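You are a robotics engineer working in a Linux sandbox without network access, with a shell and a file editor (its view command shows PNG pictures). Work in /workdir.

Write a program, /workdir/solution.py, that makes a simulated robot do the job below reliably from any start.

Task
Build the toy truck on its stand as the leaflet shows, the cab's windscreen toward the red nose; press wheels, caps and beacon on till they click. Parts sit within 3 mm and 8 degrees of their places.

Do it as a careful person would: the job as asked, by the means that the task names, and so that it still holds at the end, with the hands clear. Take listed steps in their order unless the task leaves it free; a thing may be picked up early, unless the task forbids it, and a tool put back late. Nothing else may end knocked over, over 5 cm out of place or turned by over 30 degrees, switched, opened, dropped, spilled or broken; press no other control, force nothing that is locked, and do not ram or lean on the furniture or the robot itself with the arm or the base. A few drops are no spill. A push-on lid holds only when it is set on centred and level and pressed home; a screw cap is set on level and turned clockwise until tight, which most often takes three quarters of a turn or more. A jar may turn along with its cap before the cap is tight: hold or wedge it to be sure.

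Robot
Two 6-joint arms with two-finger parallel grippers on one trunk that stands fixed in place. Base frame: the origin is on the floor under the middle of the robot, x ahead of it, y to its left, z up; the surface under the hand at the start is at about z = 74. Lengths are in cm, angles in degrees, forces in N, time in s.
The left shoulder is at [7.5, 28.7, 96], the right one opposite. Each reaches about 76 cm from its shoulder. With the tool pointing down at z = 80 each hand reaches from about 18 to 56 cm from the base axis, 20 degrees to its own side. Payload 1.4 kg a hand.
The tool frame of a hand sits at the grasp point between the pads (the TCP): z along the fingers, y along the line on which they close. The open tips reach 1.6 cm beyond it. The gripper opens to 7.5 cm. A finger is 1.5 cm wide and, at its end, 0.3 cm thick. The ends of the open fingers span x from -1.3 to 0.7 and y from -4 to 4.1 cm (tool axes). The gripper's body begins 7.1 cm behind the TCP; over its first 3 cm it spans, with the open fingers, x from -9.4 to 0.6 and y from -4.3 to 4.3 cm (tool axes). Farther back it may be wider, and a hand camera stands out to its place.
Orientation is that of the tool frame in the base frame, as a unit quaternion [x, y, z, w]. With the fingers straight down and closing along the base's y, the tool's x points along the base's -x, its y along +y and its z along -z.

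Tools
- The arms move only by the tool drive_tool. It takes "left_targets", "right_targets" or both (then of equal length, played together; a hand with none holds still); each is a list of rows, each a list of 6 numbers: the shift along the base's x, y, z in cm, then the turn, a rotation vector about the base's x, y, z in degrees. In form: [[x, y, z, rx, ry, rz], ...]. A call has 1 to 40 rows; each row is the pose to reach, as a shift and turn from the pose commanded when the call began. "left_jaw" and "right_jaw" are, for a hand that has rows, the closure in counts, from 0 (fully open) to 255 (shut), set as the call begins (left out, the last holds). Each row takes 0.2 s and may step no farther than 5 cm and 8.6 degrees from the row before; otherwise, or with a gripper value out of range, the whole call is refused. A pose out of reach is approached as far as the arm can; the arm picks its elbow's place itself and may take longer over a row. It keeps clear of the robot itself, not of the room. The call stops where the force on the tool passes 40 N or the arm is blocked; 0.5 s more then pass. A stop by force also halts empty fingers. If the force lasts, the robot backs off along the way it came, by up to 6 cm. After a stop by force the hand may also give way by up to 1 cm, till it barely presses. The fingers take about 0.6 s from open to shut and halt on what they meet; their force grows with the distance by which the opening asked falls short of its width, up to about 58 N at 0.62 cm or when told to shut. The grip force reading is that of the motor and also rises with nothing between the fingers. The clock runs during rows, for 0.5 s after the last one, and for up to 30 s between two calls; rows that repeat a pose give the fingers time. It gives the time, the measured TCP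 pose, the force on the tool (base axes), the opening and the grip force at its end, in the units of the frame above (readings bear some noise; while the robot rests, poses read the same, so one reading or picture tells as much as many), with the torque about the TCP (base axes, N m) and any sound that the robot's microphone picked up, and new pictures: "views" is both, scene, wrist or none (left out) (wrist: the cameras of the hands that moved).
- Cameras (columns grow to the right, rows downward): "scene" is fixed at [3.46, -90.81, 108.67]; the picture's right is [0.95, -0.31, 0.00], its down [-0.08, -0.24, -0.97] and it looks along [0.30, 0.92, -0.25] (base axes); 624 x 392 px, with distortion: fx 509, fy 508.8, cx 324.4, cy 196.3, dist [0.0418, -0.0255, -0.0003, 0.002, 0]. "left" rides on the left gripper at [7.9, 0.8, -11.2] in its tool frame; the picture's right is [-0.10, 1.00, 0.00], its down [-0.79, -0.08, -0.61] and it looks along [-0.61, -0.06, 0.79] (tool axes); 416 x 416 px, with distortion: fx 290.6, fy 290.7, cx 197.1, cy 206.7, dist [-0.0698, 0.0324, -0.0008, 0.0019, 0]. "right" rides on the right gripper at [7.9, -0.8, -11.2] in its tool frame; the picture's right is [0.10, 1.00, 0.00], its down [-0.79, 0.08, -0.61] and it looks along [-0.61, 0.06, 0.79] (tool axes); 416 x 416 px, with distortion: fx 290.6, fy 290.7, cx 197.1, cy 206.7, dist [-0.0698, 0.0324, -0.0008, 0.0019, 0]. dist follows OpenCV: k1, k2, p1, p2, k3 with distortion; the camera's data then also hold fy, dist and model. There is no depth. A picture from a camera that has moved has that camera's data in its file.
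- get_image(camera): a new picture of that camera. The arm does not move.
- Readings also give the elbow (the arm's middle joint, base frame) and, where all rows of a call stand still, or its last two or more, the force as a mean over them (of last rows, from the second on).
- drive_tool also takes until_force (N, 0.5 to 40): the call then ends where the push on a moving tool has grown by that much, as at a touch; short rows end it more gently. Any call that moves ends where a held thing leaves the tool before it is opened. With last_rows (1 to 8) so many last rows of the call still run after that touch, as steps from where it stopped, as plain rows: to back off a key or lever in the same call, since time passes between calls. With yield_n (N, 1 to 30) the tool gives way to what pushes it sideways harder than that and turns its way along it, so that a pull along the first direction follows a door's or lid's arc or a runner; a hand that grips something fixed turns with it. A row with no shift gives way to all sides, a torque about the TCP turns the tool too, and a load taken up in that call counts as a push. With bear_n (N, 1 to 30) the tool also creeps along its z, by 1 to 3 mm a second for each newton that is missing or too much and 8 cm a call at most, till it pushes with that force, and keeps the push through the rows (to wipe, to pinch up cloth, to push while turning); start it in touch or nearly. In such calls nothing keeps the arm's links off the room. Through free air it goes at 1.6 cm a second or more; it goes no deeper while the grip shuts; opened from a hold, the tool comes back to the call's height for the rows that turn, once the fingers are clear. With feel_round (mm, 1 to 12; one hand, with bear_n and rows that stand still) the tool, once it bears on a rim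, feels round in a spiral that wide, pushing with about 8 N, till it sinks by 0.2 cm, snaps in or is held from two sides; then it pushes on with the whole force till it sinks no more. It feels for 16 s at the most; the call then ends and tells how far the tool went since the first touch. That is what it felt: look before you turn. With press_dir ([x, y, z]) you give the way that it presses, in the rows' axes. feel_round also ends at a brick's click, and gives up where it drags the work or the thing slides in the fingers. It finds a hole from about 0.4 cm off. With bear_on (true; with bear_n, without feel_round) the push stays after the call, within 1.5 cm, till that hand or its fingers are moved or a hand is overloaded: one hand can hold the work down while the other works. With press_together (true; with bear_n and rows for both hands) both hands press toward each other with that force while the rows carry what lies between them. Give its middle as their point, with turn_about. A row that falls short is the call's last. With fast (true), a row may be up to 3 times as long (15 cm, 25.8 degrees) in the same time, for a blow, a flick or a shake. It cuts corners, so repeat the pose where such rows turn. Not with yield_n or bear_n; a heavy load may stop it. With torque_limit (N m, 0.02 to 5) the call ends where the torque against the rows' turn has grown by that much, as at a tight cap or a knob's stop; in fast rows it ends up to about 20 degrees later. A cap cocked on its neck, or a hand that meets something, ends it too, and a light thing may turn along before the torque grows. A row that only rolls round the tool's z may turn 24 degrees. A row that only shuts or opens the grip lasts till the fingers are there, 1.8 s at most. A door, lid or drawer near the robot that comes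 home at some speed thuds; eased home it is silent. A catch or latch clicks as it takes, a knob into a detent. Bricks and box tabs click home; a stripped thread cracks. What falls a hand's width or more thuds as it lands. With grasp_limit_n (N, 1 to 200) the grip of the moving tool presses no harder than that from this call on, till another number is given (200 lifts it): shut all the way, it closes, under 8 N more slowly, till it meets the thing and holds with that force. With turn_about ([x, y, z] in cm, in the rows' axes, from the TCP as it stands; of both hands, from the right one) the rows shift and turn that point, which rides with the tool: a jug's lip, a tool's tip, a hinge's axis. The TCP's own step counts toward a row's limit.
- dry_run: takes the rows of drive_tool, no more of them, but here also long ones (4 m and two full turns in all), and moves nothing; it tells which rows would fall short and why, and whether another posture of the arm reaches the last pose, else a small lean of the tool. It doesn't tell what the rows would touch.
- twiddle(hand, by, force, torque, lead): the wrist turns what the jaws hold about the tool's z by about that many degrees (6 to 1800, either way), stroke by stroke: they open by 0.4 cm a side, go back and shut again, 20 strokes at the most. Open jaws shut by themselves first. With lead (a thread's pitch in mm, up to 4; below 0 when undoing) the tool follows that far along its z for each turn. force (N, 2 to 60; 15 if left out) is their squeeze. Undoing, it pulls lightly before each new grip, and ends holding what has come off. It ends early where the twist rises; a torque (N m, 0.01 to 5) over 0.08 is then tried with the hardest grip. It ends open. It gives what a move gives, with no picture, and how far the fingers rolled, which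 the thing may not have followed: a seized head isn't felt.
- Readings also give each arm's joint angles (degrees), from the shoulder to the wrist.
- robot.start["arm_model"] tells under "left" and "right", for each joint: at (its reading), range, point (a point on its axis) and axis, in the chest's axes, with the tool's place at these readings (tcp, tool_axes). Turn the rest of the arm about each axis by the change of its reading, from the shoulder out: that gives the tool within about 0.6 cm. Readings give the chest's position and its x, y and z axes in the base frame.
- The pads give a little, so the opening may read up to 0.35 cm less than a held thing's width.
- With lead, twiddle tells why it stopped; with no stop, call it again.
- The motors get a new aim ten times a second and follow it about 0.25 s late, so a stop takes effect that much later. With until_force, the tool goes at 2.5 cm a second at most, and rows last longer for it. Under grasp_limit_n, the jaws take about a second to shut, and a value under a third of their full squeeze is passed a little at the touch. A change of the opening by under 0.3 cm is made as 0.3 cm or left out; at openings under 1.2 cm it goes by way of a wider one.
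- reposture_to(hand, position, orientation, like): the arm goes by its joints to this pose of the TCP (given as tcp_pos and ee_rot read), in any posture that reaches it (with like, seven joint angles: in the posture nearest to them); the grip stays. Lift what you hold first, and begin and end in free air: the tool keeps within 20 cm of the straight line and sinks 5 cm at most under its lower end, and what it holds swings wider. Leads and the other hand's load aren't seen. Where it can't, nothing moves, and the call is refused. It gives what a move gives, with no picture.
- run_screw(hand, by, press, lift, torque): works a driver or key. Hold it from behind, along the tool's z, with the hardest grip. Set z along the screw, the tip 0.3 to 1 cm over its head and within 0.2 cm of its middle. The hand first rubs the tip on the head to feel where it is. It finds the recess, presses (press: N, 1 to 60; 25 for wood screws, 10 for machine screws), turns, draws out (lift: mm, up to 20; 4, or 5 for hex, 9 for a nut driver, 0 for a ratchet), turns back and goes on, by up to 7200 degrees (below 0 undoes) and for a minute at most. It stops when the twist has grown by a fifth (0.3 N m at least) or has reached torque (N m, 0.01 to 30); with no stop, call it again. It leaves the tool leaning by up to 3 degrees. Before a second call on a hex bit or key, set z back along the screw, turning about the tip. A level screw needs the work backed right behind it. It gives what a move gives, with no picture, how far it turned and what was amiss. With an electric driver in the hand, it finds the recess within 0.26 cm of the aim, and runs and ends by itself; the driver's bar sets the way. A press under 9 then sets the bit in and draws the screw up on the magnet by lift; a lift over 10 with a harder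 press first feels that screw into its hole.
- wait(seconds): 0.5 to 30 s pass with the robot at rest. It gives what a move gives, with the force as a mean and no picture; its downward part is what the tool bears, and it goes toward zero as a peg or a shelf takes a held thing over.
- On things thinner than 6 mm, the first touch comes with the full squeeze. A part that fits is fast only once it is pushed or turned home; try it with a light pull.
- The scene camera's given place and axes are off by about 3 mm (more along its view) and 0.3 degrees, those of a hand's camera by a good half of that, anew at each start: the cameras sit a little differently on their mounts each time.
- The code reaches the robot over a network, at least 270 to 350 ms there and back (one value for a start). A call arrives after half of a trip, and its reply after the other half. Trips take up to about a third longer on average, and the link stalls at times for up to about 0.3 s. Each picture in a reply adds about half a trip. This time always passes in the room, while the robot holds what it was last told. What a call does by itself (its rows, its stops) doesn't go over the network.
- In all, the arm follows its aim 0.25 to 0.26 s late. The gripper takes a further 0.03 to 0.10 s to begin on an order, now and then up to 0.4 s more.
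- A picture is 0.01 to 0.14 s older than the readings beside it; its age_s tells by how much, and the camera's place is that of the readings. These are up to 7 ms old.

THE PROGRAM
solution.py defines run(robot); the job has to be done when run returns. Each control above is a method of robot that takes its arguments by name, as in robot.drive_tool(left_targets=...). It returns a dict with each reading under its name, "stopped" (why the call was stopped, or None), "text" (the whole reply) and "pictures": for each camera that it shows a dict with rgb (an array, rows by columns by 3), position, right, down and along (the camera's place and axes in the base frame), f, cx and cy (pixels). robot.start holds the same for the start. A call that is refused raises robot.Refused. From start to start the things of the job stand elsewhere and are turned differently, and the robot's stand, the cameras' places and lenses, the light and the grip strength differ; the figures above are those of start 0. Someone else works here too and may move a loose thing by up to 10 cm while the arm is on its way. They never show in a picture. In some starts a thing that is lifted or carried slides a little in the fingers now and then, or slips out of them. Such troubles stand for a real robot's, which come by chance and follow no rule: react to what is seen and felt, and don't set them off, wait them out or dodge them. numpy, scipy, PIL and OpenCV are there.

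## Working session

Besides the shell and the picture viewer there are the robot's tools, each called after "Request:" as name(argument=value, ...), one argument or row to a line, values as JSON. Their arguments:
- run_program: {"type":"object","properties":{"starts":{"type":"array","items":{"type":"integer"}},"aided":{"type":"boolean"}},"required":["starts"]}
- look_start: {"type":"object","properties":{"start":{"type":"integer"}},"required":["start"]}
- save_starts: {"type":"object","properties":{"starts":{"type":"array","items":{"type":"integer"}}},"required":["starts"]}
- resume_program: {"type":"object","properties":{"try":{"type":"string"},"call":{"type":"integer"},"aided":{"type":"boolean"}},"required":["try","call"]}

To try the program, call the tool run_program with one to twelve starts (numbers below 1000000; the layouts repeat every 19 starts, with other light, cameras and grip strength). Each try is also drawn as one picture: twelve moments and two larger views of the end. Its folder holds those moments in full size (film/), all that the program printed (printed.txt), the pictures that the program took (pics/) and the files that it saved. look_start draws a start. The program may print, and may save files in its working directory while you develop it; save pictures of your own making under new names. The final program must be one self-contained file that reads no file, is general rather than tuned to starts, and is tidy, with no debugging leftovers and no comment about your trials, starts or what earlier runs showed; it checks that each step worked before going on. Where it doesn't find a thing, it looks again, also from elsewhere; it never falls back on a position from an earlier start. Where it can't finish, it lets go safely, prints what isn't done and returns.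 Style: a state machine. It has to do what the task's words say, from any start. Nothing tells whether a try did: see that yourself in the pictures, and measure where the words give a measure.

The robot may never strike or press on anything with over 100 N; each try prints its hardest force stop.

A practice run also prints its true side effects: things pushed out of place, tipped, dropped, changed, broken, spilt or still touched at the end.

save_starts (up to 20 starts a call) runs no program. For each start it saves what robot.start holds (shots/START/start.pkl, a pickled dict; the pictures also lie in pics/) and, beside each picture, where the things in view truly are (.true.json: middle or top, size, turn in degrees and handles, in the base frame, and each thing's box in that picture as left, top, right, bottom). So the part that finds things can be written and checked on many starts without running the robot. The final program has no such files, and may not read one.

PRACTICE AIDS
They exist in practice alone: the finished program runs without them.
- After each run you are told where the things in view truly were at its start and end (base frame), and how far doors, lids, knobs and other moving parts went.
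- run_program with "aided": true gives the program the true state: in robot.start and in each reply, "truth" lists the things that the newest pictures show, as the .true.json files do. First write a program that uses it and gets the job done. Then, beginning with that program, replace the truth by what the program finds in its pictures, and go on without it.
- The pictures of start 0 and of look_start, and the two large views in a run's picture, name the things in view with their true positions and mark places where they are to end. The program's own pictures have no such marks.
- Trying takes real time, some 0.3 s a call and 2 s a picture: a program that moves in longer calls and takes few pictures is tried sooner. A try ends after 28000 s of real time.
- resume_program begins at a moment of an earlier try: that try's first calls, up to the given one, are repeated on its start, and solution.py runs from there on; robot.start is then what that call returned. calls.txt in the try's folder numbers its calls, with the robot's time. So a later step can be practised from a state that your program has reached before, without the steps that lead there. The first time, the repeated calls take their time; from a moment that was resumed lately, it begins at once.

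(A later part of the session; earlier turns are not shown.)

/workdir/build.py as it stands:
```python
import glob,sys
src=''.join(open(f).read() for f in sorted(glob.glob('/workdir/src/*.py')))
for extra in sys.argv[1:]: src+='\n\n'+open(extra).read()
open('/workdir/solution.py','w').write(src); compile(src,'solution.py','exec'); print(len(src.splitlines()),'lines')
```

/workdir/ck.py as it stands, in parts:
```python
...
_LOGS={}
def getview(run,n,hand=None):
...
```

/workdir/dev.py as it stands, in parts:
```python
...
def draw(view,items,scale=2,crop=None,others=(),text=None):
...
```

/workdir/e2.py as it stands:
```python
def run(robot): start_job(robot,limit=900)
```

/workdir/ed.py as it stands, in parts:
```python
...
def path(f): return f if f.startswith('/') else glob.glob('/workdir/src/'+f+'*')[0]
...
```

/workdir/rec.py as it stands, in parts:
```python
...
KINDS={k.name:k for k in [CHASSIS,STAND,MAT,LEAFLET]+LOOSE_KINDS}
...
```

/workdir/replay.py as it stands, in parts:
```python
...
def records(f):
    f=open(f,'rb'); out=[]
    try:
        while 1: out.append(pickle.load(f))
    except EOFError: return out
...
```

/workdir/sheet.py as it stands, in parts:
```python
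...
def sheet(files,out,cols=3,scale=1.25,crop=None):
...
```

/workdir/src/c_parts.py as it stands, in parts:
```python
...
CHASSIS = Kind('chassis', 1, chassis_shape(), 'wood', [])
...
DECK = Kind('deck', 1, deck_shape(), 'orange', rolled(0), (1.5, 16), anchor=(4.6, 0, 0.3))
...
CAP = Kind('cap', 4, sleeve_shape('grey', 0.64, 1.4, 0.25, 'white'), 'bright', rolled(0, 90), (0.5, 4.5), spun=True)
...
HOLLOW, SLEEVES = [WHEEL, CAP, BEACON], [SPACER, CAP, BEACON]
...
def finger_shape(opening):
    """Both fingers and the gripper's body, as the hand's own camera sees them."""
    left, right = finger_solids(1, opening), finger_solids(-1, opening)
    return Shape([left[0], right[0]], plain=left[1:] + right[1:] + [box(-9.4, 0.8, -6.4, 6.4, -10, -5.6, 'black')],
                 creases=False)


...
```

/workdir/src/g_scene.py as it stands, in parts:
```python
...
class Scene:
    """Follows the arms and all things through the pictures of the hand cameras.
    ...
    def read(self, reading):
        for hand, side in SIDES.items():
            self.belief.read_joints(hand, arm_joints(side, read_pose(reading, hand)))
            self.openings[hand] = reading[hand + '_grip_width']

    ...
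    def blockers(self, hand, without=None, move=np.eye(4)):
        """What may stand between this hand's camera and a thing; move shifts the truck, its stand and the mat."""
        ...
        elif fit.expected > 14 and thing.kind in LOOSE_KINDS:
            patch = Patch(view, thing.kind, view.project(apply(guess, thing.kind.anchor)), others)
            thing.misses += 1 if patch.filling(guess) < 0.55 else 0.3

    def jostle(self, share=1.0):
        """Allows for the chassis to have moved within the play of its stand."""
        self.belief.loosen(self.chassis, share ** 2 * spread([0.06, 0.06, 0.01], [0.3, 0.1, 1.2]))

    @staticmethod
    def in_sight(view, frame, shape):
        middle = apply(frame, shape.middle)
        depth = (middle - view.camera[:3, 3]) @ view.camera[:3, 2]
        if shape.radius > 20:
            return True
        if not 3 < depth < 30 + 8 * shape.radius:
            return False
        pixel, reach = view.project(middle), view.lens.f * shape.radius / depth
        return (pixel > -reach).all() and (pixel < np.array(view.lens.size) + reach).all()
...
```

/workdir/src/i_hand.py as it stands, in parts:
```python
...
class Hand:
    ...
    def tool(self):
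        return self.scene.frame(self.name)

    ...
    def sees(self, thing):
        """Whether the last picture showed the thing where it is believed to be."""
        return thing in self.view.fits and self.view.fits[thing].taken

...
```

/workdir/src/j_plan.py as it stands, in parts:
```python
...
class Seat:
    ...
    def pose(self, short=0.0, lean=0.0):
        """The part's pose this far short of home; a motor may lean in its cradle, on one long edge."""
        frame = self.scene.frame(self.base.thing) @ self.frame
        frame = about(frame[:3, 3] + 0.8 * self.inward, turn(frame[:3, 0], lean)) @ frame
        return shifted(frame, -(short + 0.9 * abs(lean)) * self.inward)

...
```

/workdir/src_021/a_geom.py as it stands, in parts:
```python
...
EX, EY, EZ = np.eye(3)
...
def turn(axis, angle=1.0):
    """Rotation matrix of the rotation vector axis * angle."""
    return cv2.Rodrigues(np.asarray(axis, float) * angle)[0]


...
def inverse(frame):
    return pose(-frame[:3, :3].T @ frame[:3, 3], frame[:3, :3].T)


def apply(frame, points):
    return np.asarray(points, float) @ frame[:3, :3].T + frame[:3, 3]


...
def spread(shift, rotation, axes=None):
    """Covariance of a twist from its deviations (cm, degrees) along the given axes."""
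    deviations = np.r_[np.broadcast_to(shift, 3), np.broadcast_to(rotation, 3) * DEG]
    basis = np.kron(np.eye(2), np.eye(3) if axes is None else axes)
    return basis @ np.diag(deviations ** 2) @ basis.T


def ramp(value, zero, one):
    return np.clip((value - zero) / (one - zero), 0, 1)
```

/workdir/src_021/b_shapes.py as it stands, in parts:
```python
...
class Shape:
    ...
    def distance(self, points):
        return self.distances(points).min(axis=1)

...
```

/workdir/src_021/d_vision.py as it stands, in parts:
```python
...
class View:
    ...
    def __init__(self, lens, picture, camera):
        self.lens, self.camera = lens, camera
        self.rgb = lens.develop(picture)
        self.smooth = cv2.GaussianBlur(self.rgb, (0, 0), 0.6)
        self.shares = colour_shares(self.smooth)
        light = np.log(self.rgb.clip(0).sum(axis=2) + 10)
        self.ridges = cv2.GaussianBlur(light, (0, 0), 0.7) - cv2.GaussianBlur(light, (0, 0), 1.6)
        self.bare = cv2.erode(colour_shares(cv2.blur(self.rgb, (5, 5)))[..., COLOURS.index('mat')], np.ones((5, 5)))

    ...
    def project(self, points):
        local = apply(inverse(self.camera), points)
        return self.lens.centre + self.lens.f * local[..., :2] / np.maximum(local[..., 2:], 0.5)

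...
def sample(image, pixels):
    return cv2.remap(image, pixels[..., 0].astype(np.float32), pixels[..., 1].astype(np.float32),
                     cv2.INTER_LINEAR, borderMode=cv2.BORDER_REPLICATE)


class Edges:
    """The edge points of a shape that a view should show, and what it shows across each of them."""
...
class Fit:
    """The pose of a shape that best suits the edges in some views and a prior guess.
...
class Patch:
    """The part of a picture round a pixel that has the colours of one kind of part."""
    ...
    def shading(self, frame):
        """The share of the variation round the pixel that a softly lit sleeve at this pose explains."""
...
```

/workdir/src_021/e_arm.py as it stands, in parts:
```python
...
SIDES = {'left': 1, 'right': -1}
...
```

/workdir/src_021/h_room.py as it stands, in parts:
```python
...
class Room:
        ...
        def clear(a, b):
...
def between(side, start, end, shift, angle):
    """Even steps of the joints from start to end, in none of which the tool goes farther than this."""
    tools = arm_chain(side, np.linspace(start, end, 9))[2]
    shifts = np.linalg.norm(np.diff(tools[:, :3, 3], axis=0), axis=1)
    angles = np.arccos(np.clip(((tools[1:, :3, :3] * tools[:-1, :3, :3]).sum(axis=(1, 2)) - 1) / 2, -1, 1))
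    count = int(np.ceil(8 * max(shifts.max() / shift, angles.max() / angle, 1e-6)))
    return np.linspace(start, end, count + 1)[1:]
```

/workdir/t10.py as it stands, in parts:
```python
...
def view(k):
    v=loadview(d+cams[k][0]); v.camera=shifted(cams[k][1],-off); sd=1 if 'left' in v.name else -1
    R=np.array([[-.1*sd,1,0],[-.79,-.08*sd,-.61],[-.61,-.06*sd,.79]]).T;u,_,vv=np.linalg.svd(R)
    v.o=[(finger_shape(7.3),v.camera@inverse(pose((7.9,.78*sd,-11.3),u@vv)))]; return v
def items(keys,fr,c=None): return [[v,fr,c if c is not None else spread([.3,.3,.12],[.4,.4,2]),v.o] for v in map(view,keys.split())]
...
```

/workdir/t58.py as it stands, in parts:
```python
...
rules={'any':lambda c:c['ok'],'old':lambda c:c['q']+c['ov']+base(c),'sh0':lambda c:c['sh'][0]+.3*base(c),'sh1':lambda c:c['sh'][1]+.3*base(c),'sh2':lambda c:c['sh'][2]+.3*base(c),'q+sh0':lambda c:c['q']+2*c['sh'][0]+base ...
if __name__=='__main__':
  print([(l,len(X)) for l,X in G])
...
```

View /workdir/v/a.png

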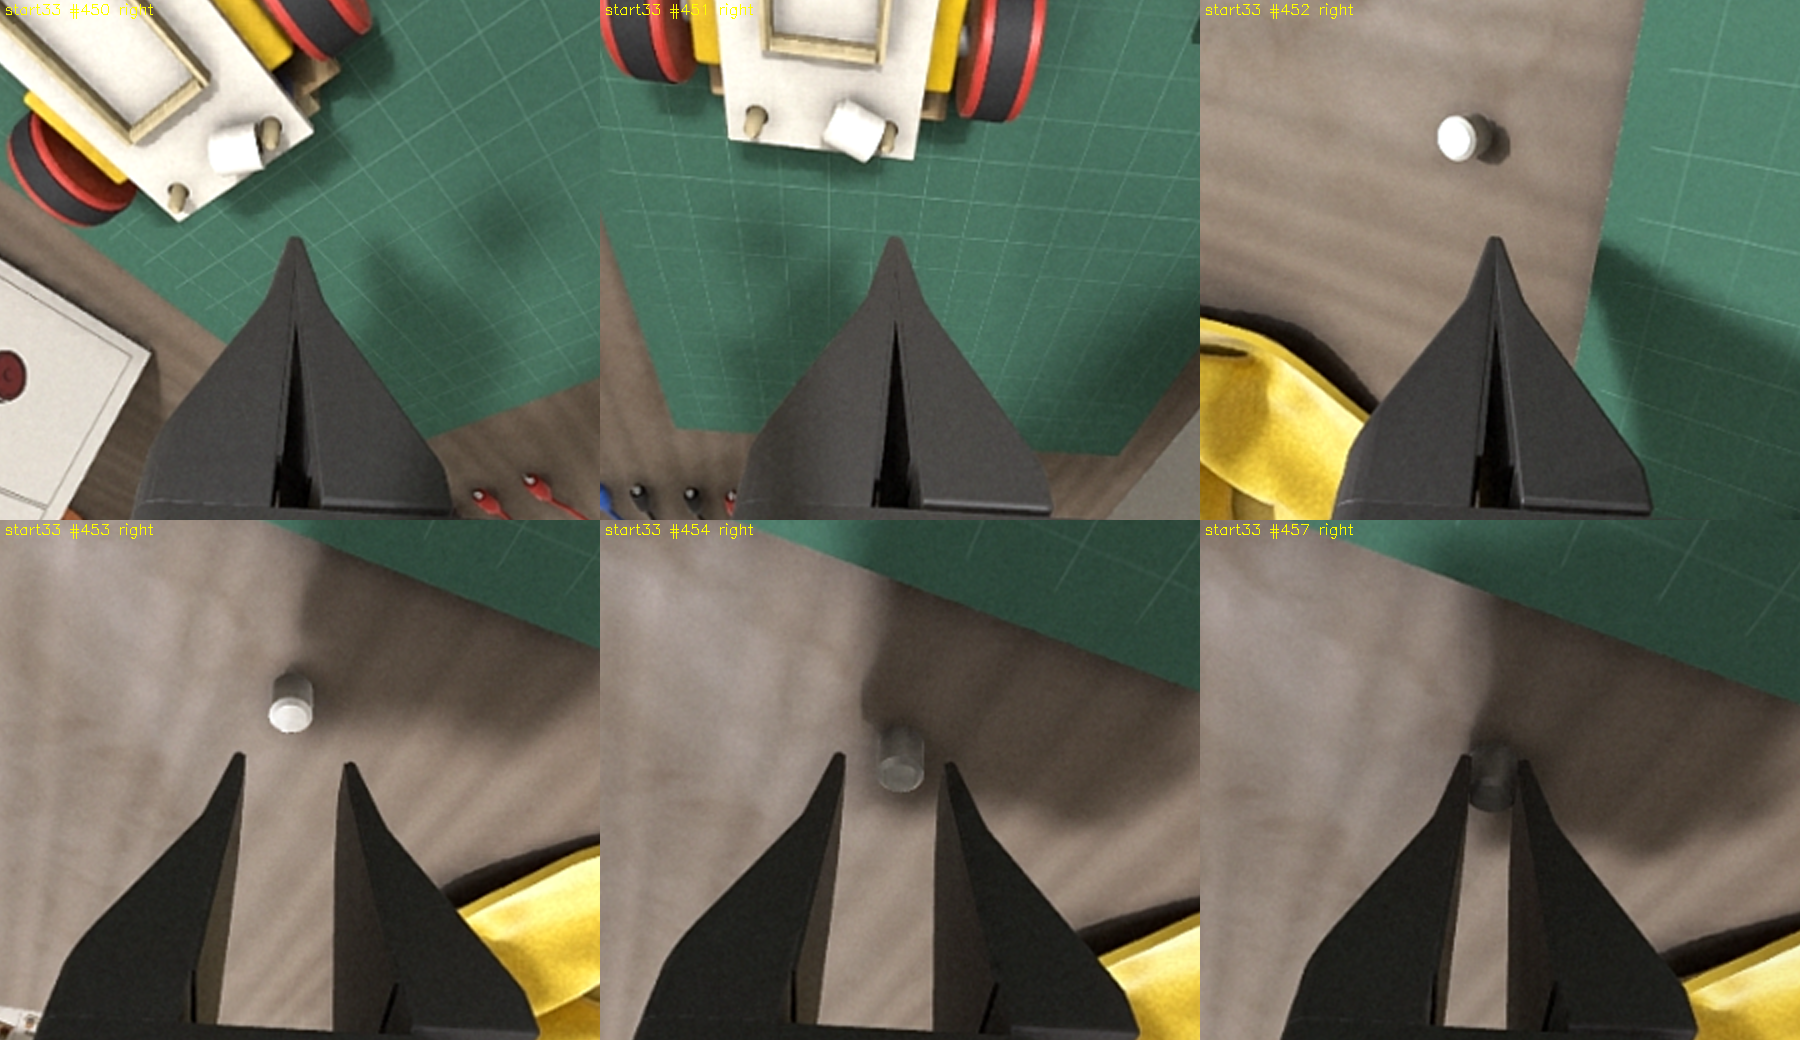

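```bash
cd /workdir && sed -n 136,382p src/d_vision.py; grep -n "rests\|yaws\|class Kind" -A1 src/c_parts.py | head -70; cat ck.py
```

```text
        self.normals = np.where(left[:, None], rightward, -rightward)
        inner = np.where(left, shape.colours[index, 0], shape.colours[index, 1])
        outer = np.where(left & right, shape.colours[index, 1], -1)
        beside = view.rays(self.pixels + 1.5 * self.normals) @ frame[:3, :3]
        before_own = outer < 0
        before_own[before_own] = shape.hides(eye, eye + 200 * beside[before_own])
        outer[before_own] = 0
        self.telling = np.where((outer < 0) & (inner > 0) | shape.telling[index], 1.0, 0.1) * self.weights
        self.telling[inner == COLOURS.index('black')] *= 0.35
        self.along, self.inner, self.outer = along, inner, outer
        if reach:
            self.scan(reach)

    def best_shifts(self, radius, count=1):
        """The shifts (px) of all points together at which the colours beside them suit best."""
        chosen = np.flatnonzero((self.inner > 0) & (self.telling > 0.5 * self.weights))
        chosen = chosen[::max(1, len(chosen) // 250)]
        if not len(chosen):
            return np.zeros((1, 2))
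        steps = np.arange(-int(radius / 2), int(radius / 2) + 1) * 2
        shifts = np.stack(np.meshgrid(steps, steps), axis=-1).reshape(-1, 2)
        shares = []
        for side in (-2.5, 2.5):
            pixels = np.round(self.pixels[chosen] + side * self.normals[chosen]).astype(int) + shifts[:, None]
            pixels = pixels.clip(0, np.array(self.view.lens.size) - 1)
            shares.append(self.view.shares[pixels[..., 1], pixels[..., 0], self.inner[chosen]])
        scores = (shares[0] * (1 - shares[1])) @ self.weights[chosen] * (1 - 0.1 * (shifts ** 2).sum(axis=1) / radius ** 2)
        best = []
        for _ in range(count):
            best.append(shifts[scores.argmax()])
            scores[np.linalg.norm(shifts - best[-1], axis=1) < 7] = -1
        return np.array(best)

    def scan(self, reach):
        """Finds the colour steps across each point and rates how well they suit its faces."""
        along, inner, outer = self.along, self.inner, self.outer
        pad = 5
        steps = np.arange(-int(reach / self.STEP) - pad, int(reach / self.STEP) + pad + 1) * self.STEP
        line = self.pixels[:, None] + steps[None, :, None] * self.normals[:, None]
        rgb = sum(sample(self.view.rgb, line + k * along[:, None]) for k in (-1, 0, 1)) / 3
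        change = rgb[:, 4:] + rgb[:, 3:-1] - rgb[:, 1:-3] - rgb[:, :-4]
        level = cv2.blur(rgb.mean(axis=2), (13, 1))[:, 2:-2] + 25
        grey = change.mean(axis=2)
        strength = np.sqrt(0.5 * grey ** 2 + 1.5 * ((change - grey[..., None]) ** 2).sum(axis=2))
        before, here, after = (strength[:, pad - 2 + k:strength.shape[1] - pad + 2 + k] for k in (-1, 0, 1))
        bend = np.minimum(before - 2 * here + after, -1e-6)
        self.offsets = steps[pad:-pad] + self.STEP * np.clip(0.5 * (before - after) / bend, -0.5, 0.5)
        contrast = here / level[:, pad - 2:level.shape[1] - pad + 2]
        column, row = np.moveaxis(np.round(line).astype(int).clip(0, np.array(self.view.lens.size) - 1), -1, 0)
        own, other = (self.view.shares[row, column, colour[:, None]] for colour in (inner, np.maximum(outer, 0)))
        middle = rgb.shape[1] // 2
        self.telling = self.telling * (0.15 + 0.85 * ramp(rgb[:, middle - 5:middle + 6].max(axis=(1, 2)), 35, 75))
        count = here.shape[1]
        within = np.maximum(own[:, :count], own[:, 2:count + 2])
        beyond = np.where((outer < 0)[:, None], 1 - 0.85 * np.minimum(own[:, -count:], own[:, -count - 2:-2]),
                          np.maximum(other[:, -count:], other[:, -count - 2:-2]))
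        beyond = np.where(((inner == 0) & (outer < 0))[:, None], 1, beyond)
        self.steps = ((here >= before) & (here > after)) * ramp(contrast, 0.05, 0.3)
        self.ratings = self.steps * (0.15 + 0.85 * within * beyond)

    def found(self, frame):
        """Per point: how clear a step, of whatever colours, lies within a pixel of it."""
        moved = ((self.view.project(apply(frame, self.points)) - self.pixels) * self.normals).sum(axis=1)
        return (np.minimum(2 * self.steps, 1) * ramp(np.abs(self.offsets - moved[:, None]), 1.1, 0.6)).max(axis=1)

    def match(self, frame, width):
        """Per point: how far the best step lies from it (px), its rating, and the gain of a twist."""
        world = apply(frame, self.points)
        moved = ((self.view.project(world) - self.pixels) * self.normals).sum(axis=1)
        gaps = self.offsets - moved[:, None]
        ratings = self.ratings / (1 + (gaps / width) ** 2) ** 2
        best = np.arange(len(gaps)), ratings.argmax(axis=1)
        local = apply(inverse(self.view.camera), world)
        depth = local[:, 2:]
        slope = np.c_[self.normals, -(self.normals * local[:, :2]).sum(axis=1, keepdims=True) / depth]
        slope = (self.view.lens.f * slope / depth) @ self.view.camera[:3, :3].T
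        return gaps[best], ratings[best], np.c_[slope, np.cross(world - frame[:3, 3], slope)]


class Lines(Edges):
    """The stretches of the mat's grid that a view should show, and the bright ridges across each of them."""

    def __init__(self, view, grid, frame, reach, others=()):
        self.view = view
        ends = view.project(apply(frame, grid.spots[:, [0, -1]]))
        normals = unit((ends[:, 1] - ends[:, 0])[:, ::-1] * [-1, 1])
        beside = view.project(apply(frame, grid.points + np.cross(EZ, grid.tangents))) - ends.mean(axis=1)
        telling = ramp(np.abs((beside * normals).sum(axis=1)), 5, 11) * ramp(np.linalg.norm(ends[:, 1] - ends[:, 0], axis=1), 4, 20)
        index = np.flatnonzero((telling > 0.15) & view.sees(apply(frame, grid.points)))
        index = index[view.sees(apply(frame, grid.spots[index, ::8].reshape(-1, 3)), others).reshape(-1, 3).all(axis=1)]
        if len(index):
            index = index[sample(view.bare, view.project(apply(frame, grid.spots[index]))).min(axis=1) > 0.5]
        self.points, self.spots, self.lengthwise = grid.points[index], grid.spots[index], grid.tangents[index, 0] > 0
        self.trace, self.normals, self.telling = view.project(apply(frame, self.spots)), normals[index], telling[index]
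        self.pixels, self.weights = self.trace[:, 8], 6 * self.telling
        if reach and len(index):
            self.scan(reach)

    def ridges(self, pixels):
        """The mean ridge along each stretch, for pixels by stretch, spot and step."""
        return sample(self.view.ridges, pixels.reshape(len(pixels), -1, 2)).reshape(pixels.shape[:3]).mean(axis=1)

    def nearest_shift(self, frame):
        """The shift of the grid in its plane, by half a square at most, that lays it on the ridges."""
        shift, steps = np.zeros(3), np.linspace(-1, 1, 51)
        for across, chosen in ((EX, ~self.lengthwise), (EY, self.lengthwise)):
            if chosen.any():
                spots = apply(frame, self.spots[chosen][:, :, None] + steps[:, None] * across)
                profile = self.telling[chosen] @ self.ridges(self.view.project(spots)).clip(0, 0.03) ** 2
                shift += across * steps[cv2.GaussianBlur(profile[None], (0, 1), 2.5).argmax()]
        return shift

    def contrast(self):
        """How far the ridges on the lines stand out from the grain beside them, for the fainter way of lines."""
        profiles = self.ridges(self.trace[:, :, None] + np.array([0, -6, -4, 4, 6])[:, None] * self.normals[:, None, None])
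        ways = [way for way in (self.lengthwise, ~self.lengthwise) if way.sum() > 3]
        ridge = min((np.average(profiles[way, 0].clip(-0.03, 0.03), weights=self.telling[way]) for way in ways), default=0)
        return ridge / (1.5 * np.median(np.abs(profiles[:, 1:])))

    def scan(self, reach):
        steps = np.arange(-int(reach / self.STEP) - 1, int(reach / self.STEP) + 2) * self.STEP
        profiles = self.ridges(self.trace[:, :, None] + steps[:, None] * self.normals[:, None, None])
        before, here, after = profiles[:, :-2], profiles[:, 1:-1], profiles[:, 2:]
        bend = np.minimum(before - 2 * here + after, -1e-9)
        self.offsets = steps[1:-1] + self.STEP * np.clip(0.5 * (before - after) / bend, -0.5, 0.5)
        self.steps = self.ratings = ((here >= before) & (here > after)) * ramp(here, 0.004, 0.016) * ramp(here, 0.16, 0.1)


def scanner(shape):
    return Lines if shape is GRID else Edges


class Fit:
    """The pose of a shape that best suits the edges in some views and a prior guess.

    quality is the share of the expected edge that was found with its colours, and support its amount;
    match is the share that was found with any colours.
    """

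    NOISE = 1.0

    def __init__(self, shape, guess, covariance, views, others=(), widths=(6, 3, 1.5, 0.8), start=None):
        self.frame = guess if start is None else start
        prior = np.linalg.inv(covariance)
        self.information = np.zeros((6, 6))
        self.quality = self.match = self.support = self.expected = 0.0
        for width in widths:
            scans = [scanner(shape)(view, shape, self.frame, 2 * width + 1.5, others) for view in views]
            scans = [scan for scan in scans if len(scan.points)]
            if not scans:
                break
            for _ in range(4):
                gaps, ratings, gains = (np.concatenate(part) for part in
                                        zip(*(scan.match(self.frame, width) for scan in scans)))
                shares = np.concatenate([scan.weights for scan in scans])
                weights = shares * ratings / (self.NOISE ** 2 + 0.25 * width ** 2)
                self.information = gains.T @ (gains * weights[:, None])
                pull = gains.T @ (weights * gaps) + prior @ twist_between(self.frame, guess)
                self.frame = twisted(self.frame, np.linalg.solve(self.information + prior, pull))
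            telling = np.concatenate([scan.telling for scan in scans])
            self.support, self.expected = (telling * ratings).sum(), telling.sum()
            self.quality = self.support / self.expected
            self.match = telling @ np.concatenate([scan.found(self.frame) for scan in scans]) / self.expected
        self.covariance = np.linalg.inv(self.information + prior)
        change = twist_between(guess, self.frame)
        self.pull = prior @ change
        self.surprise = change @ self.pull



def silhouette(view, shape, frame, mask, value, corner=(0, 0), rim=0):
    """Paints a shape's outline into a mask whose first pixel lies at the given corner."""
    for solid in shape.solids:
        corners = apply(frame, solid.corners)
        depths = (corners - view.camera[:3, 3]) @ view.camera[:3, 2] - 2
        front, back = corners[depths > 0], corners[depths <= 0]
        if len(front):
            shares = depths[depths > 0, None] / (depths[depths > 0, None] - depths[depths <= 0])
            cuts = front[:, None] + shares[..., None] * (back - front[:, None])
            pixels = view.project(np.r_[front, cuts.reshape(-1, 3)]) - corner
            hull = cv2.convexHull(np.round(4 * pixels).astype(np.int32))
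            cv2.fillConvexPoly(mask, hull, value, shift=2)
            if rim:
                cv2.polylines(mask, [hull], True, value, rim, shift=2)


class Patch:
    """The part of a picture round a pixel that has the colours of one kind of part."""

    def __init__(self, view, kind, pixel, others):
        self.view, self.kind, self.shape = view, kind, kind.shape
        radius = 1.7 * kind.shape.radius * view.lens.f / np.linalg.norm(view.on_level(pixel, MAT_LEVEL + 1) - view.camera[:3, 3])
        pixel = np.clip(pixel, 0, np.array(view.lens.size) - 1)
        self.corner = np.maximum(np.round(pixel - radius - 4), 0).astype(int)
        window = tuple(slice(low, int(middle + radius + 5)) for low, middle in zip(self.corner[::-1], pixel[::-1]))
        self.clear = view.lens.inside[window].astype(np.uint8)
        for shape, frame in others:
            if shape.radius < 20 or shape is LEAFLET.shape and kind.colour == 'bright':
                silhouette(view, shape, frame, self.clear, 0, self.corner)
        self.own = np.max([view.share(colour)[window] for colour in kind.colours], axis=0) * self.clear
        key = ((view.share(kind.colour)[window] > 0.5) * self.clear).astype(np.uint8)
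        count, labels, stats, middles = cv2.connectedComponentsWithStats(key)
        apart = np.linalg.norm(middles[1:] + self.corner - pixel, axis=1) - np.sqrt(stats[1:, cv2.CC_STAT_AREA])
        self.key = labels == (1 + apart.argmin() if count > 1 else -1)
        self.pixels = np.moveaxis(np.mgrid[:self.clear.shape[0], :self.clear.shape[1]][::-1], 0, -1) + self.corner
        self.near = (np.linalg.norm(self.pixels - pixel, axis=-1) < 0.84 * radius) & (self.clear > 0)
        self.rgb = np.dstack([view.rgb[window], self.own * (0 if kind.colour == 'bright' else 200)])

    def overlap(self, frame):
        """How well the shape at this pose covers the patch, and the patch fills it (0 to 1)."""
        mask = np.zeros(self.clear.shape, np.uint8)
        silhouette(self.view, self.shape, frame, mask, 1, self.corner)
        mask = (mask & self.clear) > 0
        return self.own[mask].sum() / (mask.sum() + (self.key & ~mask).sum() + 1)

    def shading(self, frame):
        """The share of the variation round the pixel that a softly lit sleeve at this pose explains."""
        back, planes = inverse(frame), self.shape.solids[0].planes
        eye, rays = apply(back, self.view.camera[:3, 3]), self.view.rays(self.pixels) @ back[:3, :3].T
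        rates = rays @ planes[:, :3].T
        crossings = -(planes[:, :3] @ eye + planes[:, 3]) / np.where(np.abs(rates) < 1e-9, 1e-9, rates)
        entries = np.where(rates < 0, crossings, 0)
        depths = entries.max(axis=-1, keepdims=True)
        hit = depths < np.where(rates >= 0, crossings, 999).min(axis=-1, keepdims=True)
        hole = np.linalg.norm((eye + depths * rays)[..., :2], axis=-1) < 0.26
        terms = hit * np.dstack([hit, planes[entries.argmax(axis=-1), :3], hole])
        terms, rgb = cv2.GaussianBlur(terms.astype(np.float32), (0, 0), 0.8)[self.near], self.rgb[self.near]
        if len(rgb) < 50:
            return 0.0
        terms, rgb = terms - terms.mean(axis=0), rgb - rgb.mean(axis=0)
        damping = np.diag([1, *[1 + 0.01 * hit.sum()] * 3, 1])
        rest = rgb - terms @ np.linalg.solve(terms.T @ terms + damping, terms.T @ rgb)
        return 1 - (rest ** 2).sum() / ((rgb ** 2).sum() + 1)

    def rate(self, fit):
        """Gives a fit its merit. A small sleeve's outline says little about how it lies, so its shading counts too."""
        fit.overlap = self.overlap(fit.frame)
        fit.bonus = self.shading(fit.frame) - 0.85 if self.kind in SLEEVES else 0
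        fit.merit = fit.quality + fit.overlap + 5 * fit.bonus
        return fit.merit

    def filling(self, frame):
        """The share of what shows of the shape at this pose that has its colours."""
        mask = np.zeros(self.clear.shape, np.uint8)
        silhouette(self.view, self.shape, frame, mask, 1, self.corner)
        mask = (mask & self.clear) > 0
        return (self.own[mask].sum() + 20) / (mask.sum() + 20)
116:class Kind:
117-    """A sort of part: its shape, the colour it is found by, the ways it can rest on a level and the grip (N) it bears."""
--
119:    def __init__(self, name, count, shape, colour, rests, sizes=None, anchor=(0, 0, 0), spun=False, period=360, grip=200):
120-        self.name, self.count, self.shape, self.colour, self.grip = name, count, shape, colour, grip
--
123:        self.rests = []
124:        for rotation in rests:
125-            upright = spun and abs(rotation[2, 2]) > 0.99
126:            yaws = [0.0] if upright else np.arange(0, period, 20) * DEG
127:            self.rests.append((rotation, -(shape.corners @ rotation[2]).min(), yaws))
128-
from replay import *
import re
exec(open('/workdir/rec.py').read())
def note(*a): print(*a)
ROBOT[0]=type('R',(),{'n':0})()
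def ck(run,n): return restore('/workdir/runs/'+run,n,None)
_LOGS={}
def getview(run,n,hand=None):
    d='runs/'+run
    if d not in _LOGS: _LOGS[d]=records(d+'/log.pkl'),records(d+'/seen.pkl'),int(open(d+'/first.txt').read()) if os.path.exists(d+'/first.txt') else 0
    log,seen,first=_LOGS[d]
    while not log[n-first][2]['pictures']: n+=1
    pics=log[n-first][2]['pictures']; h=hand or list(pics)[0]; p=dict(pics[h]); p['rgb']=cv2.imdecode(p['rgb'],1)
    s=[s for s in seen if s[0]==n and s[1]==h][-1]; L=Lens(p); L.casts=list(s[3]); v=View(L,p,s[2]); v.hand=h; v.n=n
    v.tool=s[4]; v.opening=s[5]; v.things=[(KINDS[k],f) for k,f,_ in s[6]]; v.reading=log[n-first][2]
    return v
def held(v,kind): return min((t for t in v.things if t[0] is kind),key=lambda t:np.linalg.norm(t[1][:3,3]-v.tool[:3,3]))
def blk(v,t): return [(k.shape,f) for k,f in v.things if f is not t[1]]+[(finger_shape(round(v.opening,1)),v.tool)]
```

```bash
cd /workdir && export OMP_NUM_THREADS=1 OPENBLAS_NUM_THREADS=1; cp -r src src_023; cat p.sh; ./p.sh <<'E'
sub('d_vision','''    def scan(self, reach):
        """Finds the colour steps across''','''    def outlined(self, shifts):
        """For each shift (px) of all points together, the share of them that lie on a step in brightness."""
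        slopes = sample(self.view.slopes, self.pixels + shifts[:, None])
        return ramp(np.abs((slopes * self.normals).sum(axis=2)), 0.01, 0.06) @ self.telling / self.telling.sum()

    def scan(self, reach):
        """Finds the colour steps across''')
sub('d_vision','''        self.bare = cv2''','''        self.slopes = np.dstack(np.gradient(cv2.GaussianBlur(light, (0, 0), 0.9))[::-1])
        self.bare = cv2''')
sub('g_scene','''    @staticmethod
    def convincing(''','''    def find_on_truck(self, view, kind):
        """Looks for a part that has fallen on the truck; it goes by the outline, as the colours may be alike."""
        lead, others, rated = self.frame(self.lead), self.blockers(view.hand), []
        grid = np.array(list(product(np.arange(-2.2, 2.3, 0.12), np.arange(-3, 3.1, 0.12), (0,))))
        for along, (rest, height, yaws) in product((-6.6, -2.2, 2.2, 6.6), kind.rests):
            middle = np.array([along, 0, height])
            places = apply(lead, grid + middle)
            gaps = [shape.distance(apply(inverse(frame), places)) for shape, frame in others]
            places = places[(np.min(gaps, axis=0) > 0.8 * kind.shape.half.min()) & view.sees(places, others)]
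            for yaw in yaws if len(places) else ():
                frame = lead @ pose(middle, turn(EZ, yaw) @ rest)
                edges = Edges(view, kind.shape, frame, 0)
                if len(edges.points):
                    shares = edges.outlined(view.project(places) - view.project(frame[:3, 3]))
                    rated.append((shares.max(), pose(places[shares.argmax()], frame[:3, :3])))
        own = spread([0.3, 0.3, 0.1], [8, 8, 12])
        fits = [Fit(kind.shape, guess, own, [view], others, (2.5, 1.5, 0.9)) for _, guess in sorted(rated, key=lambda item: -item[0])[:8]]
        return fits, sorted([r[0] for r in rated])[::-1][:3]

    @staticmethod
    def convincing(''')
E
python3 build.py rec.py e2.py; cat > t96.py <<'E'
from ck import *
import sys,time,glob
def scene_at(run,n):
    v=getview(run,n); sc=Scene.__new__(Scene); v.things=[t for t in v.things]
    lead=[f for k,f in v.things if k is DECK and f[2,3]>79.5 and np.linalg.norm(f[:3,3]-v.tool[:3,3])>6] or [f for k,f in v.things if k is CHASSIS]
    sc.lead=0; sc.frame=lambda k:lead[0]; return v,sc
if __name__=='__main__':
  ims=[]
  for a in sys.argv[1:]:
    run,n,kind=a.split(':'); run=run.replace('_','_start'); v,sc=scene_at(run,int(n)); kind=KINDS[kind]
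    oth=[(k.shape,f) for k,f in v.things if not(k is CAP and np.linalg.norm(f[:2,3]-[46.2,0.3])<1)]+[(finger_shape(round(v.opening,1)),v.tool)]
    sc.blockers=lambda h:oth; t=time.time(); fits,r=sc.find_on_truck(v,kind); print(a,'%.1fs'%(time.time()-t),np.round(r,2))
    for f in fits: print('   %.2f %.2f %.0f/%.0f s%.0f'%(f.quality,f.match,f.support,f.expected,f.surprise),f.frame[:3,3],f.frame[:3,2],'shade %.2f'%Patch(v,kind,v.project(f.frame[:3,3]),[]).shading(f.frame))
    f=max(fits,key=lambda f:f.match+f.quality); p=v.project(f.frame[:3,3]).astype(int); c=np.clip(p-60,0,310)
    ims.append(draw(v,[(kind.shape,f.frame)],3,[c[0],c[1],c[0]+120,c[1]+120],text=a))
  sheet(ims,'v/a.png',4,1)
E
python3 t96.py 023_33:450:cap 023_33:451:cap 023_33:449:cap 023_33:441:cap
```

```text
#!/bin/bash
cd /workdir; { echo "from ed import *"; cat; } > /tmp/p.py; PYTHONPATH=.:$PYTHONPATH python3 /tmp/p.py 2>&1 | tail -3 | cut -c1-300
3172 lines
023_33:450:cap 0.3s [0.8  0.78 0.78]
   0.29 0.55 15/53 s1 [47.24  0.11 80.41] [ 1.   -0.09  0.04] shade 0.56
   0.14 0.42 9/62 s0 [45.36  0.02 80.42] [-0.95 -0.3   0.04] shade 0.30
   0.19 0.39 9/49 s0 [47.07 -0.09 80.41] [ 0.74 -0.67  0.  ] shade 0.43
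   0.27 0.54 15/55 s1 [47.29  0.13 80.4 ] [ 0.99 -0.16  0.06] shade 0.57
   0.32 0.74 18/57 s2 [47.22 -0.02 80.4 ] [-0.87  0.48 -0.12] shade 0.65
   0.18 0.38 10/57 s1 [47.05  0.1  80.41] [-0.98  0.2  -0.07] shade 0.63
   0.18 0.45 9/54 s0 [47.02 -0.04 80.41] [-0.74  0.67  0.  ] shade 0.45
   0.11 0.33 6/58 s0 [45.11  0.2  80.42] [ 0.08 -1.   -0.03] shade 0.24
023_33:451:cap 0.3s [0.98 0.93 0.93]
   0.19 0.32 4/22 s0 [44.93 -5.72 80.42] [-0.51  0.86  0.02] shade 0.62
   0.15 0.35 6/38 s0 [45.08 -5.67 80.48] [ 0.03 -0.    1.  ] shade 0.01
   0.08 0.30 2/30 s0 [45.13 -5.58 80.42] [-0.96  0.28  0.  ] shade 0.15
   0.08 0.30 2/31 s1 [45.18 -5.57 80.42] [ 0.96 -0.27 -0.02] shade 0.17
   0.24 0.42 5/21 s0 [45.01 -5.78 80.42] [ 0.56  0.83 -0.03] shade 0.64
   0.15 0.31 3/19 s0 [44.83 -5.77 80.42] [0.79 0.61 0.01] shade 0.45
   0.20 0.33 4/21 s0 [45.06 -5.77 80.42] [-0.78  0.63  0.02] shade 0.48
   0.22 0.49 10/44 s1 [47.1   0.04 80.42] [ 0.98 -0.21 -0.05] shade 0.62
023_33:449:cap 0.3s [0.84 0.7  0.7 ]
   0.24 0.63 17/71 s1 [47.11 -0.05 80.45] [-0.08 -0.07  0.99] shade 0.61
   0.27 0.56 16/57 s1 [46.92  0.08 80.37] [-0.52 -0.85 -0.11] shade 0.39
   0.26 0.63 16/60 s1 [47.16 -0.04 80.37] [ 0.92 -0.37 -0.15] shade 0.81
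   0.30 0.66 18/59 s0 [46.94  0.12 80.37] [0.48 0.88 0.07] shade 0.45
   0.26 0.37 17/67 s0 [47.17  0.16 80.37] [ 1.   -0.02  0.02] shade 0.60
   0.20 0.55 12/59 s0 [47.08 -0.05 80.38] [-0.81  0.58  0.04] shade 0.72
   0.27 0.43 16/59 s0 [47.14  0.15 80.38] [-1.    0.05 -0.02] shade 0.56
   0.18 0.50 10/59 s1 [47.07  0.03 80.37] [-0.95  0.31  0.08] shade 0.75
023_33:441:cap 0.3s [0.81 0.81 0.8 ]
   0.20 0.70 8/39 s0 [45.04  0.47 80.41] [-1. -0.  0.] shade 0.15
   0.20 0.68 8/39 s0 [45.11  0.47 80.41] [ 1.   -0.   -0.01] shade 0.11
   0.17 0.51 7/39 s0 [45.05  0.47 80.41] [-0.14 -0.99 -0.03] shade 0.39
   0.15 0.48 5/34 s0 [45.04  0.6  80.4 ] [ 0.96 -0.28 -0.02] shade 0.09
   0.15 0.34 7/45 s0 [45.15  0.35 80.41] [ 0.09 -1.    0.02] shade 0.42
   0.18 0.43 7/37 s0 [45.15  0.39 80.4 ] [-0.97 -0.25  0.01] shade 0.13
   0.08 0.44 3/37 s0 [45.17  0.58 80.4 ] [ 0.96  0.29 -0.03] shade 0.11
   0.16 0.59 6/38 s0 [45.05  0.46 80.41] [-0.05  1.    0.  ] shade 0.42
```

```bash
cd /workdir && export OMP_NUM_THREADS=1 OPENBLAS_NUM_THREADS=1; ls -d runs/0[12]*_start* | cut -c6-8 | uniq -c | tr '\n' ' '; cat > t97.py <<'E'
from ck import *
import glob
for d in sorted(glob.glob('runs/0[12]*_start*')):
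    if not os.path.exists(d+'/notes.txt') or not os.path.exists(d+'/seen.pkl'): continue
    txt=open(d+'/notes.txt').read(); ms=list(re.finditer(r'#(\d+) drive_tool stop=.*left the tool',txt))
    if not ms: continue
    L=records(d+'/log.pkl'); S=records(d+'/seen.pkl'); first=int(open(d+'/first.txt').read()) if os.path.exists(d+'/first.txt') else 0
    for m in ms:
        n=int(m[1]); name,kw,r=L[n-first]; h=[k for k in SIDES if k+'_targets' in kw][0]; st=list(re.finditer(r'^(\w+) @(\d+) (\w+) (\w+)',txt[:m.start()],re.M))[-1]
        s=[s for s in S if s[0]<=n][-1]; C=[f for k,f,_ in s[6] if k=='chassis'][0]; p=apply(inverse(C),np.array(r[h+'_tcp_pos']))
        print(d[5:],n,st[1],st[3],'rel chassis',p.round(1),'rows',len(kw[h+'_targets']),'t %.1f'%(r['clock']-L[n-first-1][2]['clock']),'start',apply(inverse(C),np.array(L[n-first-1][2][h+'_tcp_pos'])).round(1))
E
python3 t97.py; grep -h "slipped out" runs/0[12]*_start*/notes.txt | grep SETBACK | awk '{print $3,$5}' | sort | uniq -c
```

```text
      1 010       1 011       2 012       1 013       4 014       6 015      10 016      12 017       4 018      12 019      12 020      12 021       1 022      12 023 012_start3 109 bring spacer rel chassis [30.7  0.9  7.4] rows 22 t 2.4 start [36.  -4.8  2.5]
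015_start3 78 pick motor rel chassis [-29.5   1.9   3.8] rows 7 t 2.2 start [-29.5   1.8   0.7]
017_start12 95 put_down motor rel chassis [-23.9  -0.3   6.7] rows 20 t 4.7 start [-28.6  11.4   2.2]
017_start3 512 put_down cap rel chassis [31.   5.7  6. ] rows 11 t 2.4 start [ 8.  -2.3  8.3]
019_start17 389 put_down spacer rel chassis [ -1.8 -10.2   7.7] rows 20 t 3.7 start [ 20.7 -19.8   3.6]
019_start3 173 put_down wheel rel chassis [-1.4 -9.5  6.4] rows 24 t 3.8 start [-29.3 -16.6   3.4]
019_start3 183 put_down wheel rel chassis [-26.   -3.2   3.9] rows 33 t 7.9 start [-33.   -7.6   2.9]
019_start3 204 bring wheel rel chassis [4.3 7.3 6.7] rows 21 t 4.6 start [-27.6 -12.5   3.7]
019_start4 247 put_down wheel rel chassis [-18.4 -14.4   5.6] rows 23 t 5.4 start [-27.2  -9.3   2.5]
      2 bring: battery
      1 bring: cab
      2 bring: motor
      1 bring: spacer
      1 bring: wheel
      1 pick: battery
      1 pick: motor
      1 put_down: battery
      1 put_down: motor
      1 put_down: spacer
      4 put_down: wheelTraceback (most recent call last):
  File "/workdir/t97.py", line 11, in <module>
    print(d[5:],n,st[1],st[3],'rel chassis',p.round(1),'rows',len(kw[h+'_targets']),'t %.1f'%(r['clock']-L[n-first-1][2]['clock']),'start',apply(inverse(C),np.array(L[n-first-1][2][h+'_tcp_pos'])).round(1))
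                                                                                                         ~~~~~~~~~~~~~~~^^^^^^^^^
KeyError: 'clock'
```

```bash
cd /workdir && export OMP_NUM_THREADS=1 OPENBLAS_NUM_THREADS=1; ./p.sh <<'E'
between('g_scene','    def find_on_truck(','    @staticmethod\n    def convincing(','''    def find_on_truck(self, view, kind):
        """Looks for a part that has fallen on the truck; it goes by the outline, as the colours may be alike."""
        lead, others, fits = self.frame(self.lead), self.blockers(view.hand), []
        grid = np.array(list(product(np.arange(-2.2, 2.3, 0.12), np.arange(-3, 3.1, 0.12), (0,))))
        own = spread([0.3, 0.3, 0.1], [8, 8, 12])
        for along, (rest, height, yaws) in product((-6.6, -2.2, 2.2, 6.6), kind.rests):
            middle = np.array([along, 0, height])
            places = apply(lead, grid + middle)
            gaps = np.min([shape.distance(apply(inverse(frame), places)) for shape, frame in others], axis=0)
            places = places[(gaps > 0.8 * kind.shape.half.min()) & view.sees(places, others)]
            for yaw in yaws:
                frame = lead @ pose(middle, turn(EZ, yaw) @ rest)
                edges = Edges(view, kind.shape, frame, 0)
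                if len(places) and len(edges.points):
                    shares = edges.outlined(view.project(places) - view.project(frame[:3, 3]))
                    if shares.max() > 0.55:
                        fits.append(Fit(kind.shape, pose(places[shares.argmax()], frame[:3, :3]), own, [view], others, (2.5, 1.5, 0.9)))
        return sorted([f for f in fits if f.support>10],key=lambda fit:-fit.quality-fit.match)[:3],[len(fits)]

''')
E
python3 build.py rec.py e2.py; sed -i 's/f=max(fits,key=lambda f:f.match+f.quality);/\n    if not fits: continue\n    f=fits[0];/' t96.py; grep -E "^  #[0-9]+ . .*dec:" runs/023_start33/notes.txt | awk '{print $1}' | tr -d '#' | awk '$1>451' | tr '\n' ' ' | cut -c1-900; python3 t96.py 023_33:450:cap 023_33:451:cap 023_33:449:cap 023_33:441:cap 023_33:459:cap
```

```text
3172 lines
459 460 461 462 463 464 466 467 469 470 471 473 474 475 476 477 478 479 481 482 483 484 485 487 488 489 490 491 492 506 507 508 509 511 512 513 514 515 516 517 518 519 520 521 522 535 536 537 538 539 540 542 543 545 546 547 548 549 551 552 553 554 555 556 558 559 560 562 563 564 565 566 580 581 582 583 584 585 586 587 588 590 591 592 593 594 595 596 598 599 600 601 602 603 604 605 606 607 609 610 611 612 614 615 617 618 619 620 621 622 636 637 638 639 640 641 643 644 645 647 648 649 650 651 652 653 655 656 657 658 659 660 662 663 664 665 667 668 669 670 671 672 686 687 688 689 690 691 692 694 695 696 697 698 700 701 702 703 705 706 707 708 709 711 712 713 714 716 717 718 719 720 721 722 723 737 738 739 740 741 742 743 744 745 749 751 752 756 757 760 761 762 763 764 765 766 770 771 773 784 786 794 795 796 801 802 803 804 806 809 810 813 822 823 824 826 833 834 836 841 842 843 844 849 850 
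023_33:450:cap 0.6s [35]
   0.32 0.74 18/57 s2 [47.22 -0.02 80.4 ] [-0.87  0.48 -0.12] shade 0.65
   0.37 0.58 15/40 s1 [48.14 -5.85 80.39] [ 0.04  1.   -0.01] shade 0.44
   0.29 0.55 15/53 s1 [47.24  0.11 80.41] [ 1.   -0.09  0.04] shade 0.56
023_33:451:cap 0.5s [36]
   0.43 0.79 25/59 s1 [47.09 -0.04 80.45] [-0.91  0.39  0.11] shade 0.74
   0.35 0.71 23/64 s1 [47.15 -0.06 80.44] [ 0.92 -0.37 -0.11] shade 0.70
   0.32 0.64 18/57 s2 [47.17 -0.09 80.43] [ 0.88 -0.47 -0.1 ] shade 0.69
023_33:449:cap 0.5s [31]
   0.32 0.67 19/59 s2 [46.94  0.11 80.36] [0.44 0.89 0.09] shade 0.47
   0.30 0.66 18/59 s0 [46.94  0.12 80.37] [0.48 0.88 0.07] shade 0.45
   0.26 0.63 16/60 s1 [47.16 -0.04 80.37] [ 0.92 -0.37 -0.15] shade 0.81
023_33:441:cap 0.4s [28]
   0.35 0.45 10/29 s0 [48.42 -5.49 80.4 ] [0.1  0.99 0.03] shade 0.38
   0.35 0.41 15/44 s2 [48.45 -5.06 80.45] [-0.17 -0.01  0.98] shade 0.28
023_33:459:cap 0.9s [57]
   0.33 0.63 18/53 s0 [49.01  0.08 80.4 ] [-1.    0.    0.07] shade 0.17
   0.33 0.52 19/57 s1 [45.11 -4.91 80.42] [ 0.05  1.   -0.  ] shade 0.27
   0.39 0.45 16/41 s2 [ 48.65 -11.36  80.35] [-0.13 -0.99  0.1 ] shade 0.49
```

```bash
cd /workdir && export OMP_NUM_THREADS=1 OPENBLAS_NUM_THREADS=1; cat > t98.py <<'E'
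from t96 import *
import ck as C
res={}
for d in sorted(glob.glob('runs/023_start*')):
    run=d[5:]; C._LOGS.clear(); txt=open(d+'/notes.txt').read()
    if run.endswith('33'): continue
    for m in re.finditer(r'^  I verdict #(\d+) (\w+) True',txt,re.M):
        if m[2] in ('deck',) or int(m[1])%2: continue
        v,sc=scene_at(run,int(m[1])); kind=KINDS[m[2]]
        oth=[(k.shape,f) for k,f in v.things]+[(finger_shape(round(v.opening,1)),v.tool)]
        sc.blockers=lambda h:oth; fits,r=sc.find_on_truck(v,kind)
        if fits:
            f=fits[0]; sh=Patch(v,kind,v.project(f.frame[:3,3]),[]).shading(f.frame) if kind in SLEEVES else 0
            res.setdefault(kind.name,[]).append((round(f.quality+f.match,2),round(f.quality,2),int(f.support),round(float(sh),2),run[9:],m[1]))
for k,r in res.items(): print(k,len(r),[tuple(map(str,x)) for x in sorted(r)[::-1][:4]])
E
python3 t98.py
```

```text
motor 17 [('1.55', '0.62', '37', '0.0', '31', '84'), ('1.4', '0.58', '41', '0.0', '31', '56'), ('1.27', '0.58', '17', '0.0', '54', '132'), ('1.24', '0.44', '35', '0.0', '47', '126')]
wheel 5 [('0.73', '0.25', '13', '0.0', '22', '218'), ('0.7', '0.22', '10', '0.0', '32', '270'), ('0.69', '0.21', '13', '0.0', '31', '184'), ('0.68', '0.19', '10', '0.0', '54', '298')]
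cap 23 [('1.51', '0.66', '19', '0.68', '30', '512'), ('1.38', '0.52', '17', '0.18', '24', '630'), ('1.35', '0.6', '20', '0.3', '30', '604'), ('1.16', '0.47', '18', '0.73', '55', '428')]
battery 2 [('0.94', '0.41', '14', '0.0', '54', '542'), ('0.92', '0.27', '13', '0.0', '30', '672')]
cab 1 [('0.46', '0.07', '10', '0.0', '32', '514')]
spacer 1 [('1.06', '0.4', '21', '0.48', '66', '408')]
```

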